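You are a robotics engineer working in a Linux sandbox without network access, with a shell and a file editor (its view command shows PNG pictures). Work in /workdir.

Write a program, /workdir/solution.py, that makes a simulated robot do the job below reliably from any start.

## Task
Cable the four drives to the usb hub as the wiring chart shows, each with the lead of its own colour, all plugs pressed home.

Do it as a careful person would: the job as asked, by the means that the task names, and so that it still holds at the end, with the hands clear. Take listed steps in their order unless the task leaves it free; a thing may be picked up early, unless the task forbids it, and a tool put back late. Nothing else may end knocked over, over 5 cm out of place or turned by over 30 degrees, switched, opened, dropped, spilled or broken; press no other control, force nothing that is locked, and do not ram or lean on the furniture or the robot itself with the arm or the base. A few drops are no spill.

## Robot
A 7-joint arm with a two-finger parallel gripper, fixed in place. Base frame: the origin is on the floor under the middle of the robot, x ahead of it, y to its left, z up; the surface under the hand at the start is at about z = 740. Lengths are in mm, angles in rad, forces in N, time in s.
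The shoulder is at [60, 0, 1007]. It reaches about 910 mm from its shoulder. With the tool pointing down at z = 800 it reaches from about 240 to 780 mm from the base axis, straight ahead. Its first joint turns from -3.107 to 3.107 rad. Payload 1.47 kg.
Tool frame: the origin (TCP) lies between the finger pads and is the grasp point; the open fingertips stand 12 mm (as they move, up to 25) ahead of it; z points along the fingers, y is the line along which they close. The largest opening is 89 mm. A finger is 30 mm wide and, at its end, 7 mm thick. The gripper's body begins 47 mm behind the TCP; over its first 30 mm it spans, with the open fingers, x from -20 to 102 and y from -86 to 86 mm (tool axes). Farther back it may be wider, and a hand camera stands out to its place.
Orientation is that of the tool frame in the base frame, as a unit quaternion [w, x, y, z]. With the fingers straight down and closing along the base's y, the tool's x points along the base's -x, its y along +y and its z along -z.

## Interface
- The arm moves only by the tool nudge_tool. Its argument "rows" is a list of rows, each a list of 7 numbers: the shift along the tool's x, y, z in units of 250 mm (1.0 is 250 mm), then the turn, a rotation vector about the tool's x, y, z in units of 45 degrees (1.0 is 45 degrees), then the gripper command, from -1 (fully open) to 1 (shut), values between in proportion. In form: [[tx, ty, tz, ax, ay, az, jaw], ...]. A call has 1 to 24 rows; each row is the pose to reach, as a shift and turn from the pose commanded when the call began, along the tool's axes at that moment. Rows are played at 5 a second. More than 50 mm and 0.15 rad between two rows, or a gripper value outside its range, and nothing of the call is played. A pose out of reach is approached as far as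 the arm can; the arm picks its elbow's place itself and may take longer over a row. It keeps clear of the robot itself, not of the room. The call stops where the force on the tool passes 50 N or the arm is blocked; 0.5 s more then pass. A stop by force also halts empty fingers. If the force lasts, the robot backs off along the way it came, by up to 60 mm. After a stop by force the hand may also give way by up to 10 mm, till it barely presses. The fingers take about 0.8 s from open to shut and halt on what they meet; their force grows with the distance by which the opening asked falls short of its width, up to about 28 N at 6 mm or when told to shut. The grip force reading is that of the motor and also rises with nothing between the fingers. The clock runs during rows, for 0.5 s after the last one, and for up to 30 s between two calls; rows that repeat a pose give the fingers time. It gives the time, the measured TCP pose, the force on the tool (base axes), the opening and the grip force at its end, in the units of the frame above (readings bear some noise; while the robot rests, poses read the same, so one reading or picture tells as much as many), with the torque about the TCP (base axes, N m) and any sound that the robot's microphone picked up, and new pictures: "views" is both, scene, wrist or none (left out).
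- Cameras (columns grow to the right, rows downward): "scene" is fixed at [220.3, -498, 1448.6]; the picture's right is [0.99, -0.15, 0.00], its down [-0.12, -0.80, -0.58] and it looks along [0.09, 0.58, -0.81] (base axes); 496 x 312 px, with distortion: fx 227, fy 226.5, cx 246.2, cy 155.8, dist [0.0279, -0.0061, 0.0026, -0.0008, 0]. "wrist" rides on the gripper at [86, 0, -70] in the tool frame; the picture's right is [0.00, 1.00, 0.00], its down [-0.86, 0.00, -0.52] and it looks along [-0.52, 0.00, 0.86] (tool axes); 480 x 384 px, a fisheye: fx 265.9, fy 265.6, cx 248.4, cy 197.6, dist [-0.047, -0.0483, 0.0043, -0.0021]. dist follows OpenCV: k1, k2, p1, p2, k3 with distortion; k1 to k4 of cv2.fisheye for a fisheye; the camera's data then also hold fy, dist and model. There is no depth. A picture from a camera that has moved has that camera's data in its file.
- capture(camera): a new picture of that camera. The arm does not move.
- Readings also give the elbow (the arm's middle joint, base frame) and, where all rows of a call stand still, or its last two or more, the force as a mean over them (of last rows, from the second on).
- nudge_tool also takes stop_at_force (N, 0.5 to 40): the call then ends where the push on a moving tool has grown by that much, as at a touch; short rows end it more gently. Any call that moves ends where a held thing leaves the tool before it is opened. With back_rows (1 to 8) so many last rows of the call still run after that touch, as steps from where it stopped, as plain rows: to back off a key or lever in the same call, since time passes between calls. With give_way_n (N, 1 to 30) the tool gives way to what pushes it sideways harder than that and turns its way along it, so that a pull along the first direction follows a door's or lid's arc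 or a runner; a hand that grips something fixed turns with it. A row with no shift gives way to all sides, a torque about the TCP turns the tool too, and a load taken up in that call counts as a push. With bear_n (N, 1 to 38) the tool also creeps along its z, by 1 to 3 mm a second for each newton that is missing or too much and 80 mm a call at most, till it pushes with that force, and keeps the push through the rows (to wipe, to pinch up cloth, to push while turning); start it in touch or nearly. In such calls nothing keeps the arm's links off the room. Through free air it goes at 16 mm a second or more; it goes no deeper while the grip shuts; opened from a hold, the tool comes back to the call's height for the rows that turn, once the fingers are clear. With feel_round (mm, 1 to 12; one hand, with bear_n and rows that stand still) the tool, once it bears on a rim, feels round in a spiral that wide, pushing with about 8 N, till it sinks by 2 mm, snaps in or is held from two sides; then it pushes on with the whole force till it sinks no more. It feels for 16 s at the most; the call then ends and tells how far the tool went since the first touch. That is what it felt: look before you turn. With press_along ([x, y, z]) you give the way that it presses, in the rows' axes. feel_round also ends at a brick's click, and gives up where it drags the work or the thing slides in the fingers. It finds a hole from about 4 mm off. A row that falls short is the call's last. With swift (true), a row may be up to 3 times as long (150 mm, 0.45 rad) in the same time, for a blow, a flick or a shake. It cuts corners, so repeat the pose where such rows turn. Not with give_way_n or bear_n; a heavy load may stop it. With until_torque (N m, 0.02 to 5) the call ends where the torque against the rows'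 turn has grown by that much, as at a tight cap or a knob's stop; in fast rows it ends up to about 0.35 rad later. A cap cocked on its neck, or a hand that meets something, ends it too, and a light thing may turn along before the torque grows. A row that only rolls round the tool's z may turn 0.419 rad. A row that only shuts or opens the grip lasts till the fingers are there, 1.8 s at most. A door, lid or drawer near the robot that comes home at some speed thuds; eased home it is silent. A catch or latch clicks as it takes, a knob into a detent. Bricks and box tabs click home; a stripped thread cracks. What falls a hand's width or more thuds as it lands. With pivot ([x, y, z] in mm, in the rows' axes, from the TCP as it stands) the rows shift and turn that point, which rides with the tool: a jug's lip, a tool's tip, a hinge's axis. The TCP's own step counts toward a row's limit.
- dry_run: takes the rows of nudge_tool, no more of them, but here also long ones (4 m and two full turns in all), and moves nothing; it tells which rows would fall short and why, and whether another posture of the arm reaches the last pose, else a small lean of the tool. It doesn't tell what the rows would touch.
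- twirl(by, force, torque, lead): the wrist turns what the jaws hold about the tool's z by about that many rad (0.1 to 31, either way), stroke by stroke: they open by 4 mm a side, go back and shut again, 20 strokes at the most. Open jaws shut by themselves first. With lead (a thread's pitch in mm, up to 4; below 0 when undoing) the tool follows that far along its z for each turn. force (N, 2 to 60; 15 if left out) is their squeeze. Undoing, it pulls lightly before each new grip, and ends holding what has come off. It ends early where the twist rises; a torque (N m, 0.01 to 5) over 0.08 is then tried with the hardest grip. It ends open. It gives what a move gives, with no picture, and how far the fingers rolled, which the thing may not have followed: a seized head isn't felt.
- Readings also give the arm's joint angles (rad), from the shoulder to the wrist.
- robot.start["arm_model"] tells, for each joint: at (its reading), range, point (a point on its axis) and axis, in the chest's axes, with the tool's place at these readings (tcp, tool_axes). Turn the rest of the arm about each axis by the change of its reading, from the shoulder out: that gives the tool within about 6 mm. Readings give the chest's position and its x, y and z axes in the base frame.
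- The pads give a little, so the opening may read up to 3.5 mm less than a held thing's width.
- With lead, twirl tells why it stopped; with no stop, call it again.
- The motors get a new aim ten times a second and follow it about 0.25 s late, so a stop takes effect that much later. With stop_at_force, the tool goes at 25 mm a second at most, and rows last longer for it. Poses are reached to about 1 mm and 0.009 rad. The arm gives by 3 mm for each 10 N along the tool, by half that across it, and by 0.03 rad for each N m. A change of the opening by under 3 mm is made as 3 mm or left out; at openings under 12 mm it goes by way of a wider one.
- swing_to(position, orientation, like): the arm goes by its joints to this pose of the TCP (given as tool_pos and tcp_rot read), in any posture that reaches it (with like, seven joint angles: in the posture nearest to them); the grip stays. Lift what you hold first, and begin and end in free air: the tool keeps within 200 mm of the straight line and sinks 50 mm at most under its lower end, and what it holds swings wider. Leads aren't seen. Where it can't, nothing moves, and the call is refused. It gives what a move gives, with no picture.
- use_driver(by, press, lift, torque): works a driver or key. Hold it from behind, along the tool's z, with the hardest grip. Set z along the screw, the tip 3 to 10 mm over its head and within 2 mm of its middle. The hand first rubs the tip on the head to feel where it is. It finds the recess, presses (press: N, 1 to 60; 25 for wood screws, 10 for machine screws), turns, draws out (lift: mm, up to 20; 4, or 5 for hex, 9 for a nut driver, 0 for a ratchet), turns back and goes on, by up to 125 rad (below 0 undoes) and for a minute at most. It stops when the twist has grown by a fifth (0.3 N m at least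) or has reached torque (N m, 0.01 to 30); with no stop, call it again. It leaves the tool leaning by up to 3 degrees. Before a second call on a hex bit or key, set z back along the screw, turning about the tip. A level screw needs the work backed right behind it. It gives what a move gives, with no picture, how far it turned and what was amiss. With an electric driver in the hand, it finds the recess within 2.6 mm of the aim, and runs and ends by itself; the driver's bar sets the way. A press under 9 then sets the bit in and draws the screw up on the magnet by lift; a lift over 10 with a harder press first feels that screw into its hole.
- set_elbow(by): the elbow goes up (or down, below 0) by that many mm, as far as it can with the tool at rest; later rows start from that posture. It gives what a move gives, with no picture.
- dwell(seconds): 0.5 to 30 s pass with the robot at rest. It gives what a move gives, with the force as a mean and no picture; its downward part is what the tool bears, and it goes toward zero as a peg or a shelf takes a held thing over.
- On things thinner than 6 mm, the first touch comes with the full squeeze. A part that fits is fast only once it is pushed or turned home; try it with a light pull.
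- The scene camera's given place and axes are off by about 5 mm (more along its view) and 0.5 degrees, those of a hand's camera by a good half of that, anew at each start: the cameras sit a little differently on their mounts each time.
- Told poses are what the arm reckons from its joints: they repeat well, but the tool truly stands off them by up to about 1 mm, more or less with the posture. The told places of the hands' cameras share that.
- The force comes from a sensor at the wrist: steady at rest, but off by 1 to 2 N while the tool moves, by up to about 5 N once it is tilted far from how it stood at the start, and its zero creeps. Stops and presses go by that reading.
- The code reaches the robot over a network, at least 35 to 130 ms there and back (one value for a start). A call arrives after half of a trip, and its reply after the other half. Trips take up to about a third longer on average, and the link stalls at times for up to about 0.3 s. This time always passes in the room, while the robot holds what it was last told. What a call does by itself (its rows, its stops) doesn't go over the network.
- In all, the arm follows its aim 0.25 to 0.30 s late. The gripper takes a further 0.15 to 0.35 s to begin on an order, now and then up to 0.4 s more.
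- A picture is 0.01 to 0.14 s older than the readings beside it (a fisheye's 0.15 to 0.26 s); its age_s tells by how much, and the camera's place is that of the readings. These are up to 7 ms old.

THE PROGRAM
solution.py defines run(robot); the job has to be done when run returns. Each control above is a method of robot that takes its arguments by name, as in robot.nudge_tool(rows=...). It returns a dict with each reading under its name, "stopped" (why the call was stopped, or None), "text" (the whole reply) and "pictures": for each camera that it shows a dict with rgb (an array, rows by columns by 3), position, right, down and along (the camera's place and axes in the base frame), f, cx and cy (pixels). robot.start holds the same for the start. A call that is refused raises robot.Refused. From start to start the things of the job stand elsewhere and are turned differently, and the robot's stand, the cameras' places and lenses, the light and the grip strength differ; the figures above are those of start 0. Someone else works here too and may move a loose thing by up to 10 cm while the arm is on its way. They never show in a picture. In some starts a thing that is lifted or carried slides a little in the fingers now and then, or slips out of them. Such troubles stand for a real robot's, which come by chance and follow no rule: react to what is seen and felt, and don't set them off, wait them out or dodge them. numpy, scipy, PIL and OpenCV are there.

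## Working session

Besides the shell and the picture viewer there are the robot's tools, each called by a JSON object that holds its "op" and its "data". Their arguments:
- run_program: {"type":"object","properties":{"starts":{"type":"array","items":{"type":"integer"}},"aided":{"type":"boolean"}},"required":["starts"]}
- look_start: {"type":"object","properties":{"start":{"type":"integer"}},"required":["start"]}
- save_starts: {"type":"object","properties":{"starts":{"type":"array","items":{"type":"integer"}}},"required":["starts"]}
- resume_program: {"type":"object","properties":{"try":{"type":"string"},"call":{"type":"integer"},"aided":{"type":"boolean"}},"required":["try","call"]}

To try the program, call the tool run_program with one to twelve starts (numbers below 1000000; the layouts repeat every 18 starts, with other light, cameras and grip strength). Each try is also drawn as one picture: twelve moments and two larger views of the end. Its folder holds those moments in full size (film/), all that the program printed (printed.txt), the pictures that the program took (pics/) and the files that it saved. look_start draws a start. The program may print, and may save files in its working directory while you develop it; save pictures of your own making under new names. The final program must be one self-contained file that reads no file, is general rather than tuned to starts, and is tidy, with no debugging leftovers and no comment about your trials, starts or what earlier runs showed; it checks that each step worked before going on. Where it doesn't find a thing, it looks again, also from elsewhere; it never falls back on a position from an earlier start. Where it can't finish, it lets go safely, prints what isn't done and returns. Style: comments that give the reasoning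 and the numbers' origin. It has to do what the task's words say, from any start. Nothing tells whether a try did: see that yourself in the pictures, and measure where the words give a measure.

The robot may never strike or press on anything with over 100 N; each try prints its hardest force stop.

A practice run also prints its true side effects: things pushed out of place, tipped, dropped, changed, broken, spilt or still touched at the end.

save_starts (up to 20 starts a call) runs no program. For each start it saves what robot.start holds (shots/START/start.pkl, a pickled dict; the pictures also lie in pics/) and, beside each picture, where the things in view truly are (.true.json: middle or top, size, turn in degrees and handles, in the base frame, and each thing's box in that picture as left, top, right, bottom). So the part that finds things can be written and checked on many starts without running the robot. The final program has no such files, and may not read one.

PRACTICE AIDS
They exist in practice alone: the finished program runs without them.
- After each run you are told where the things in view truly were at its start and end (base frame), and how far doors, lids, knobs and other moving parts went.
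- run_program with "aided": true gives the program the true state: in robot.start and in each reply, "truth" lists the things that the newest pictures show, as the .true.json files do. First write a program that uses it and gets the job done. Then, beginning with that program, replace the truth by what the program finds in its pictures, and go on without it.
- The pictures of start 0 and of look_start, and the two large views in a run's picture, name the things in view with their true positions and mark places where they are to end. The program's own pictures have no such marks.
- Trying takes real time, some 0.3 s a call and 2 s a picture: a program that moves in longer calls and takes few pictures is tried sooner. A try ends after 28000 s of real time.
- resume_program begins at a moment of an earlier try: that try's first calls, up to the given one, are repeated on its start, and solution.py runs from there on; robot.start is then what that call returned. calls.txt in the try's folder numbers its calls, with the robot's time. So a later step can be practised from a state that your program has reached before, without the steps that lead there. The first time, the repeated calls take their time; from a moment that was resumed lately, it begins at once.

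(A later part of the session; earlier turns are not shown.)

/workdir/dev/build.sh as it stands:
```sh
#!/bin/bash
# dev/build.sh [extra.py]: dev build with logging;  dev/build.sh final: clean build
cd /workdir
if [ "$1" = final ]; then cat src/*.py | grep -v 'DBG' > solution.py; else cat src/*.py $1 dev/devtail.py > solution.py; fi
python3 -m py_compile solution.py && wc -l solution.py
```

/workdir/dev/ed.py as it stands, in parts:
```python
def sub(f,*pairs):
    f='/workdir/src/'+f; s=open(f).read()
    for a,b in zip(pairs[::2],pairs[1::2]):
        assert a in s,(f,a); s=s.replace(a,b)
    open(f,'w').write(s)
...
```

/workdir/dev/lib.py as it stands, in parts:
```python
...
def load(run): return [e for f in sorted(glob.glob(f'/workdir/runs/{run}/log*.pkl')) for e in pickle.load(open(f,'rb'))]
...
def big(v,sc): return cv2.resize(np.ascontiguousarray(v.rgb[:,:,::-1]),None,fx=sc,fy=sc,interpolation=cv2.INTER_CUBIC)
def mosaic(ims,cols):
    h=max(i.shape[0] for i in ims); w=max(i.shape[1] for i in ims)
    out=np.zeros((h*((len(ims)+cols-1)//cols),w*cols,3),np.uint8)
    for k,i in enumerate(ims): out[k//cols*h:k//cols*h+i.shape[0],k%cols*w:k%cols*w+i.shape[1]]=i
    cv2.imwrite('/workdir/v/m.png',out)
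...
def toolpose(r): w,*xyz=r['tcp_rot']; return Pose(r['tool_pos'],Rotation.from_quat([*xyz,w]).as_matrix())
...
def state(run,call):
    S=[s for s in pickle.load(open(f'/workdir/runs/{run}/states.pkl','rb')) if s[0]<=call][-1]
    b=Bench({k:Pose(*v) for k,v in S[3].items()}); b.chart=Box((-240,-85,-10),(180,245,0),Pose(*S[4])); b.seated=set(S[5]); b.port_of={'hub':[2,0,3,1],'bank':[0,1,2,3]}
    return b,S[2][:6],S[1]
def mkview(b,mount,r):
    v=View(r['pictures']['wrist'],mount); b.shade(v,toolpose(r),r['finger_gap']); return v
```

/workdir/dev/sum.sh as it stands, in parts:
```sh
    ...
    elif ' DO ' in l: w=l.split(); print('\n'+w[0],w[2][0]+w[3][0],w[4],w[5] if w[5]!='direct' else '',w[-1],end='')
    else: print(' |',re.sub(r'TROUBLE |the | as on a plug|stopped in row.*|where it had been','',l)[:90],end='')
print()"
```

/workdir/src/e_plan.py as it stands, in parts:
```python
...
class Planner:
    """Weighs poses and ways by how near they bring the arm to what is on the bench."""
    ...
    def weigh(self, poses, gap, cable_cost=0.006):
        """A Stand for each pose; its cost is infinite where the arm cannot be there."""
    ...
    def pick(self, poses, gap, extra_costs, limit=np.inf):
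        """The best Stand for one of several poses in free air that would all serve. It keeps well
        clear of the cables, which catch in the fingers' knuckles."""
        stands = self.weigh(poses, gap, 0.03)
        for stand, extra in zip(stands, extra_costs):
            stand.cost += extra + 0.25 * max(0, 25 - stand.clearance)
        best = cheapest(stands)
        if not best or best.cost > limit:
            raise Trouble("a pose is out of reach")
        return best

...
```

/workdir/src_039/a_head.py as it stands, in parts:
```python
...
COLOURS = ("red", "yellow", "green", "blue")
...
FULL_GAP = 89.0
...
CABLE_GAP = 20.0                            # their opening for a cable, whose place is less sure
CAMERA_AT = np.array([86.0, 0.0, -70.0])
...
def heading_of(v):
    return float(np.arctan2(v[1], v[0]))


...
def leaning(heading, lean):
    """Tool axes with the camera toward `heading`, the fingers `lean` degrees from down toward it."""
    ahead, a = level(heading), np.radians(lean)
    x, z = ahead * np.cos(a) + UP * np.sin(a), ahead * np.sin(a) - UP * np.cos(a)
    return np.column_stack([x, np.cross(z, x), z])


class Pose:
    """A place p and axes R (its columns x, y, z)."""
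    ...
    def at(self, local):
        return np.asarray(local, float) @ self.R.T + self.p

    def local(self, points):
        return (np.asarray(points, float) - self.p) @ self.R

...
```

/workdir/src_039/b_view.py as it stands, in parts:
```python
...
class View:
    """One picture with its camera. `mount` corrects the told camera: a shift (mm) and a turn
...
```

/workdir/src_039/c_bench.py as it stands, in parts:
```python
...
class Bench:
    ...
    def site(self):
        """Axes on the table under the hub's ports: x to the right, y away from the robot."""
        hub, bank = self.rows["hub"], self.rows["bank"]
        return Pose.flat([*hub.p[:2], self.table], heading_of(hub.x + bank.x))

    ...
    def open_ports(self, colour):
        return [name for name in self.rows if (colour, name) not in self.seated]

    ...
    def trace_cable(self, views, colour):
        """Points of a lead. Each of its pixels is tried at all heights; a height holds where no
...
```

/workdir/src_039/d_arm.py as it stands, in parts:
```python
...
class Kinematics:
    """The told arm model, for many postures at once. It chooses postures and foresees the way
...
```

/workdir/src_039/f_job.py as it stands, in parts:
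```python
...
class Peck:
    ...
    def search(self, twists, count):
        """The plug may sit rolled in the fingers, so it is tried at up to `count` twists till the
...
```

```bash
cd /workdir; awk '($1>=203 && $1<=213) || ($1>=248 && $1<=255)|| ($1>=674 && $1<=683)' runs/048_start320/trace.txt | cut -c1-210; grep -E "PULL" runs/048_start320/dbg.txt | sed 's/stopped in row/row/; s/the force on.*got//' 
```

```text
203 nudge t=361.3 p=[500.9, 76.3, 940.7] F=[-0.4, 0.2, -0.3] T=[-0.01, -0.08, -0.03] gap=88.8 q=[0.3, -0.0, -0.2, 2.2, 0.2, 1.0, 1.1]  
204 nudge t=363.1 p=[495.6, 58.2, 923.9] F=[-0.8, 0.5, -0.2] T=[-0.06, -0.13, -0.06] gap=88.8 q=[0.2, -0.1, -0.2, 2.3, 0.3, 0.9, 1.6]  
205 nudge t=366.7 p=[451.9, 22.1, 874.4] F=[-0.3, -0.1, -0.4] T=[0.03, -0.07, -0.03] gap=88.8 q=[0.1, -0.1, -0.1, 2.5, 0.3, 0.8, 1.5]  
209 nudge t=370.6 p=[460.6, 19.3, 880.4] F=[13.1, -3.2, 2.0] T=[-0.2, -0.45, -0.04] gap=22.7 q=[0.1, -0.1, -0.1, 2.5, 0.3, 0.8, 1.5]  
210 nudge t=371.8 p=[461.2, 18.7, 882.7] F=[1.4, -0.6, 2.6] T=[0.0, -0.17, -0.04] gap=20.3 q=[0.1, -0.1, -0.1, 2.5, 0.3, 0.8, 1.5]  stopped in row 1: the force on the tool changed by as much as was aske
211 nudge t=372.6 p=[460.9, 18.7, 882.5] F=[0.2, -0.7, 6.1] T=[-0.04, -0.17, -0.07] gap=20.3 q=[0.1, -0.1, -0.1, 2.5, 0.3, 0.8, 1.5]  
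213 nudge t=373.9 p=[459.6, 18.0, 883.9] F=[2.3, -0.9, -0.1] T=[-0.04, -0.12, -0.06] gap=20.3 q=[0.1, -0.2, -0.1, 2.5, 0.3, 0.8, 1.5]  stopped in row 3: the force on the tool changed by as much as was aske
251 nudge t=446.4 p=[457.8, 18.7, 877.5] F=[12.8, -3.3, -1.9] T=[-0.19, -0.35, -0.06] gap=30.4 q=[0.1, -0.1, -0.2, 2.5, 0.3, 0.7, 1.5]  
252 nudge t=447.8 p=[460.5, 18.6, 880.1] F=[6.1, 1.2, 0.5] T=[-0.06, -0.22, -0.01] gap=28.8 q=[0.1, -0.1, -0.2, 2.5, 0.3, 0.7, 1.5]  stopped in row 1: the force on the tool changed by as much as was aske
253 nudge t=448.7 p=[460.0, 18.5, 880.1] F=[10.4, 1.1, 2.4] T=[0.05, -0.32, 0.03] gap=29.6 q=[0.1, -0.1, -0.2, 2.5, 0.3, 0.7, 1.5]  
255 nudge t=449.8 p=[459.4, 18.0, 881.5] F=[0.6, -0.3, 1.4] T=[-0.05, -0.06, -0.02] gap=28.0 q=[0.1, -0.1, -0.2, 2.5, 0.3, 0.8, 1.5]  stopped in row 2: the force on the tool changed by as much as was aske
674 nudge t=1196.5 p=[478.2, 34.0, 921.5] F=[-0.5, -0.5, -0.8] T=[0.11, -0.06, -0.04] gap=88.3 q=[0.1, -0.1, -0.0, 2.3, 0.1, 1.0, 0.9]  
675 nudge t=1199.7 p=[449.5, 16.7, 865.5] F=[-0.4, 0.1, -0.5] T=[0.01, -0.08, -0.03] gap=88.3 q=[0.0, -0.1, -0.1, 2.5, 0.4, 0.7, 1.5]  
679 nudge t=1203.1 p=[457.7, 13.6, 870.2] F=[14.0, -4.5, -0.2] T=[-0.07, -0.41, -0.15] gap=31.2 q=[-0.0, -0.1, -0.1, 2.5, 0.4, 0.7, 1.5]  
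680 nudge t=1204.4 p=[459.2, 12.9, 871.4] F=[5.7, -1.0, -2.5] T=[0.06, -0.22, -0.07] gap=29.1 q=[-0.0, -0.1, -0.1, 2.5, 0.4, 0.7, 1.5]  stopped in row 1: the force on the tool changed by as much as was aske
681 nudge t=1205.2 p=[459.1, 13.0, 871.4] F=[5.4, -2.4, -0.4] T=[0.02, -0.25, -0.1] gap=29.6 q=[-0.0, -0.1, -0.1, 2.5, 0.4, 0.7, 1.5]  
683 nudge t=1206.3 p=[459.4, 12.1, 872.1] F=[1.0, -1.7, 0.2] T=[0.05, -0.21, -0.08] gap=28.8 q=[-0.0, -0.1, -0.1, 2.5, 0.4, 0.7, 1.5]  stopped in row 2: the force on the tool changed by as much as was aske
[210]   PULL [ 1.9 -0.8  2.6] row 1:  [-18.8 107.2 142.1]
[252]   PULL [6.6 1.  0.6] row 1:  [-18.8 106.7 139.5]
[592]   PULL [-3.  -0.9  1.5] row 1:  [ -8.1 122.2 127.6]
[680]   PULL [ 6.4 -0.7 -1.9] row 1:  [-12.6 105.2 130.8]
[730]   PULL [ 5.4 -0.4 -1.1] row 1:  [-13.4 104.8 132.2]
[771]   PULL [2.6 0.6 0.5] row 1:  [-13.5  99.7 133.2]
[815]   PULL [ 2.6 -1.1  0.9] row 1:  [-13.   98.9 129. ]
```

```bash
cd /workdir; export OMP_NUM_THREADS=1; grep -n "def hand_balls" -B3 -A24 src/*.py | cut -d- -f3- ; cat > dev/t49.py <<'EOF'
exec(open('/workdir/dev/lib.py').read())
run_='048_start320'
L=load(run_); S=pickle.load(open(f'/workdir/runs/{run_}/states.pkl','rb'))
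K=Kinematics(pickle.load(open(f'/workdir/runs/{run_}/start.pkl','rb'))); ims=[]
for call in (206,248,676):
    s=[s for s in S if s[0]<=call][-1]
    b,mount,k=state(run_,s[0]); b.port_of=s[6]
    V=[mkview(b,mount,r) for _,r in L[k-6:k]]
    b.cables=[b.trace_cable(V,c) for c in range(4)]
    P=Planner(K,b); r=dict(L)[str(call)]; T=toolpose(r)
    print(call,b.site.local(T.p),T.z@b.site.R,T.y@b.site.R,[(g,round(P.weigh([T],g,0.03)[0].cost,1),round(P.weigh([T],g)[0].clearance)) for g in (89,45,20,0)])
    ims.append(big(View(r['pictures']['wrist'],mount),1))
mosaic(ims,3)
EOF
python3 dev/t49.py
```

```text
PLUG_CORNERS = np.vstack([PLUG_BODY.corners(), Box((-SHELL, *-SHELL_HALF[::-1]), (0, *SHELL_HALF[::-1])).corners()])


src/a_head.py:175:def hand_balls(gap):
    """The hand as balls (x, y, z, radius) in tool axes; the first FINGER_BALLS are the fingers."""
    def pair(xs, y, zs, radius):
        return [(x, side * y, z, radius) for x in xs for z in zs for side in (-1, 1)]

    return np.array(pair((-11.5, -4, 4, 11.5), gap / 2 + 3.5, (21.3, 13), 3.5)
                    + pair((-9, 0, 9), gap / 2 + 6, (2, -9), 6.5)
                    + pair((-7, 7), gap / 2 + 12, (-21,), 11) + pair((-6, 6), gap / 2 + 26, (-38,), 12)   # knuckles
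                    + pair((-12, 12), 46, (-55,), 8) + pair((0,), 14, (-67,), 21) + pair((0,), 40, (-67,), 21)
                    + pair((0,), 24, (-110,), 38) + [(0, 0, z, 43) for z in (-155, -200, -245)]          # wrist
                    + pair((86,), 10, (-72,), 21) + [(65, 0, -110, 16), (-48, 0, -100, 15)])             # camera, connector


FINGER_BALLS = 28


206 [-22.5  98.  133.8] [-0.3  0.1 -1. ] [-0.2 -1.   0. ] [(89, 0.0, 23), (45, inf, 1), (20, inf, -2), (0, 0.4, 1)]
248 [-22.3  97.9 133.9] [-0.2  0.1 -1. ] [-0.2 -1.  -0. ] [(89, 0.1, 27), (45, inf, 6), (20, inf, -5), (0, 0.4, 0)]
676 [-16.8  95.6 124.9] [-0.2  0.1 -1. ] [-0.4 -0.9 -0. ] [(89, 0.2, 30), (45, inf, 12), (20, inf, 5), (0, inf, 5)]
```

View /workdir/v/m.png

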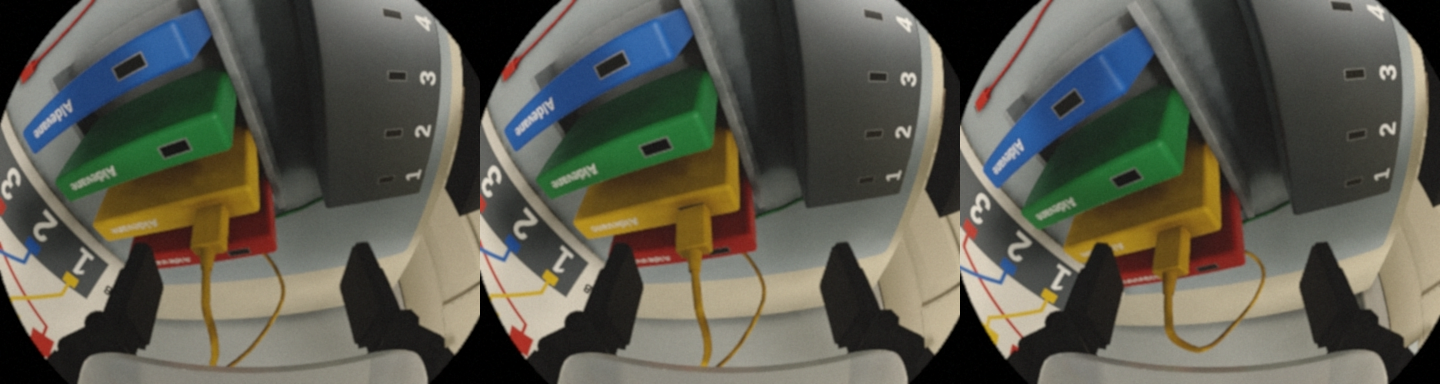

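```bash
cd /workdir; export OMP_NUM_THREADS=1; python3 - <<'EOF'
import glob,re
for f in sorted(glob.glob('runs/0[34]*/dbg.txt')):
    last=None
    for l in open(f):
        m=re.match(r'\[(\d+)\] (DO|TROUBLE)(.*)',l)
        if not m: continue
        if m[2]=='DO': last=int(m[1])
        elif last and 0<int(m[1])-last<=4 and 'early' in m[3]: print(f,last,m[1])
EOF
cat > dev/t50.py <<'EOF'
exec(open('/workdir/dev/lib.py').read())
import re,os
if not os.path.exists('v/insp.pkl'):
    C=[]
    for run_ in ['048_start320','046_start310','046_start313','046_start317','046_start320','046_start322','036_start199','036_start210','035_start202']:
        L=load(run_); S=pickle.load(open(f'/workdir/runs/{run_}/states.pkl','rb')); txt=open(f'runs/{run_}/dbg.txt').read()
        for s in S[:14]:
            b,mount,k=state(run_,s[0]); b.port_of=s[6]
            for c in range(4):
                m=re.search(rf'\[{s[0]}\]     {COLOURS[c][0]} \[([^\]]*)\] h(-?\d+)',txt)
                if len(b.open_ports(c))==1 and m:
                    V=[mkview(b,mount,r) for _,r in L[k-6:k]]
                    C.append((run_,s[0],[b.trace_cable(V,c) for c in range(4)],s[6],[float(x) for x in m[1].split()],float(m[2])))
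    pickle.dump(C,open('v/insp.pkl','wb'))
for run_,call,cables,port_of,place,h in pickle.load(open('v/insp.pkl','rb')):
    K=Kinematics(pickle.load(open(f'/workdir/runs/{run_}/start.pkl','rb')))
    b,_,_=state(run_,call); b.cables,b.port_of=cables,port_of; P=Planner(K,b)
    middle=b.site.at(place); out=[]
    changes = list(itertools.product((0, -0.4, 0.4, -0.8, 0.8), (0, -10, -20), (0, -10, 8), (0, 40, 80)))
    for side in (1,-1):
        poses=[]
        for turned, steeper, wider, farther in changes:
            heading = heading_of(b.site.x)+np.radians(h) + side * np.pi / 2 + turned
            R = leaning(heading, wider - steeper - 15)
            poses.append(Pose(middle - leaning(heading, -65 - steeper)[:, 2] * (200 + farther) - R @ CAMERA_AT, R))
        try:
            st=P.pick(poses,FULL_GAP,np.abs(changes) @ [1, 0.06, 0.01, 0.01],9); n=P.weigh([st.pose],CABLE_GAP)[0]
            out.append(f'{st.cost:.1f}/{min(n.clearance,99):.0f}'+'!'*(not np.isfinite(n.cost)))
        except Trouble: out.append('none')
    print(run_[-3:],call,*out,end=' | ')
EOF
python3 dev/t50.py; echo; echo
python3 - <<'EOF'
exec(open('dev/ed.py').read())
sub('e_plan.py',
'''        clear of the cables, which catch in the fingers' knuckles."""
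        stands = self.weigh(poses, gap, 0.03)
        for stand, extra in zip(stands, extra_costs):
            stand.cost += extra + 0.25 * max(0, 25 - stand.clearance)
''','''        clear of the cables, which catch in the fingers' knuckles, and open fingers straddle nothing."""
        stands = self.weigh(poses, gap, 0.03)
        narrowed = self.weigh(poses, CABLE_GAP, 0.03) if gap > CABLE_GAP else stands
        for stand, narrow, extra in zip(stands, narrowed, extra_costs):
            stand.cost = max(stand.cost, narrow.cost) + extra + 0.25 * max(0, 25 - stand.clearance, 15 - narrow.clearance)
''')
EOF
python3 dev/t50.py
```

```text
runs/032_start121/dbg.txt 1407 1411
runs/048_start320/dbg.txt 208 211
runs/048_start320/dbg.txt 250 253
runs/048_start320/dbg.txt 590 593
runs/048_start320/dbg.txt 678 681
runs/048_start320/dbg.txt 728 731
runs/048_start320/dbg.txt 769 772
runs/048_start320/dbg.txt 813 816
320 151 1.4/64 0.0/61 | 320 195 0.0/58 2.1/-2! | 320 238 0.0/57 1.6/-4! | 320 279 0.0/58 2.1/3 | 320 404 0.8/25 0.5/45 | 320 458 0.8/24 0.5/48 | 320 575 0.0/60 1.9/5! | 320 616 0.0/54 2.4/33 | 320 667 0.0/57 1.7/4! | 320 718 0.0/52 1.7/8! | 320 758 0.0/53 1.7/8! | 320 802 0.0/57 1.7/1! | 320 848 0.0/54 1.8/0! | 310 162 0.1/61 1.3/63 | 310 422 0.0/65 1.0/99 | 310 688 0.0/62 0.8/63 | 310 743 0.0/64 0.8/63 | 310 799 0.0/63 0.7/99 | 313 153 0.6/61 0.0/62 | 313 300 0.1/43 0.9/58 | 313 348 0.1/49 1.0/66 | 313 511 1.0/99 0.0/64 | 313 722 0.0/64 0.7/61 | 313 772 0.0/99 0.7/58 | 313 928 1.6/55 0.0/35 | 317 212 0.0/61 2.5/99 | 317 395 0.1/62 0.0/62 | 317 507 0.0/62 0.2/50 | 317 558 0.0/59 0.2/50 | 317 707 0.1/62 0.0/59 | 317 906 0.7/99 0.0/58 | 320 171 1.4/64 0.0/61 | 320 318 0.0/61 0.9/60 | 320 552 0.0/64 0.5/62 | 320 758 2.9/99 0.0/32 | 322 162 0.0/64 3.5/99 | 322 216 0.0/63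 3.5/99 | 322 358 0.0/64 2.7/64 | 322 522 0.1/62 0.0/61 | 322 725 0.4/99 0.0/65 | 199 145 0.2/48 0.5/66 | 199 441 0.0/62 2.9/55 | 199 647 0.0/61 0.8/65 | 199 700 0.0/62 0.9/65 | 199 898 0.0/63 0.1/99 | 210 137 0.1/63 0.1/99 | 210 186 0.1/61 0.1/99 | 210 353 0.0/57 0.8/64 | 210 411 0.0/61 0.9/58 | 210 640 0.0/61 0.5/66 | 210 840 0.0/64 0.4/99 | 210 887 0.0/64 0.4/99 | 202 154 0.1/55 1.3/63 | 202 290 0.5/62 0.0/61 | 202 351 1.2/47 0.0/59 | 202 410 1.3/41 0.0/59 | 202 465 1.2/46 0.0/59 | 202 508 2.1/30 0.0/60 | 202 706 0.0/65 1.0/61 | 202 908 0.0/62 0.9/61 | 

320 151 1.4/64 0.0/61 | 320 195 0.0/58 2.7/28 | 320 238 0.0/57 2.3/46 | 320 279 0.0/58 2.8/27 | 320 404 0.8/25 0.5/45 | 320 458 0.8/24 0.5/48 | 320 575 0.0/60 2.7/45 | 320 616 0.0/54 2.4/33 | 320 667 0.0/57 2.3/41 | 320 718 0.0/52 2.3/45 | 320 758 0.0/53 2.3/30 | 320 802 0.0/57 2.3/49 | 320 848 0.0/54 2.3/27 | 310 162 0.1/61 1.3/63 | 310 422 0.0/65 1.0/99 | 310 688 0.0/62 0.8/63 | 310 743 0.0/64 0.8/63 | 310 799 0.0/63 0.7/99 | 313 153 0.6/61 0.0/62 | 313 300 0.1/43 0.9/58 | 313 348 0.1/49 1.0/66 | 313 511 1.0/99 0.0/64 | 313 722 0.0/64 0.7/61 | 313 772 0.0/99 0.7/58 | 313 928 1.6/55 0.0/35 | 317 212 0.0/61 2.5/99 | 317 395 0.1/62 0.0/62 | 317 507 0.0/62 0.2/50 | 317 558 0.0/59 0.2/50 | 317 707 0.1/62 0.0/59 | 317 906 0.7/99 0.0/58 | 320 171 1.4/64 0.0/61 | 320 318 0.0/61 0.9/60 | 320 552 0.0/64 0.5/62 | 320 758 2.9/99 0.0/32 | 322 162 0.0/64 3.5/99 | 322 216 0.0/63 3.5/99 | 322 358 0.0/64 2.7/64 | 322 522 0.1/62 0.0/61 | 322 725 0.4/99 0.0/65 | 199 145 0.2/48 0.5/66 | 199 441 0.0/62 2.9/55 | 199 647 0.0/61 0.8/65 | 199 700 0.0/62 0.9/65 | 199 898 0.0/63 0.1/99 | 210 137 0.1/63 0.1/99 | 210 186 0.1/61 0.1/99 | 210 353 0.0/57 0.8/64 | 210 411 0.0/61 0.9/58 | 210 640 0.0/61 0.5/66 | 210 840 0.0/64 0.4/99 | 210 887 0.0/64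 0.4/99 | 202 154 0.1/55 1.3/63 | 202 290 0.5/62 0.0/61 | 202 351 1.2/47 0.0/59 | 202 410 1.3/41 0.0/59 | 202 465 1.2/46 0.0/59 | 202 508 2.1/30 0.0/60 | 202 706 0.0/65 1.0/61 | 202 908 0.0/62 0.9/61 | 
```

```bash
cd /workdir; cp -r src src_040; dev/build.sh final; cp solution.py final_040.py; python3 -m pyflakes solution.py 2>&1 | head; grep -n -i -E "DBG|truth|open\(|pickle|start [0-9]|trial|earlier run" solution.py | head; awk 'length>135' solution.py | wc -l
```

```text
2067 solution.py
python3.13: No module named pyflakes
2
```

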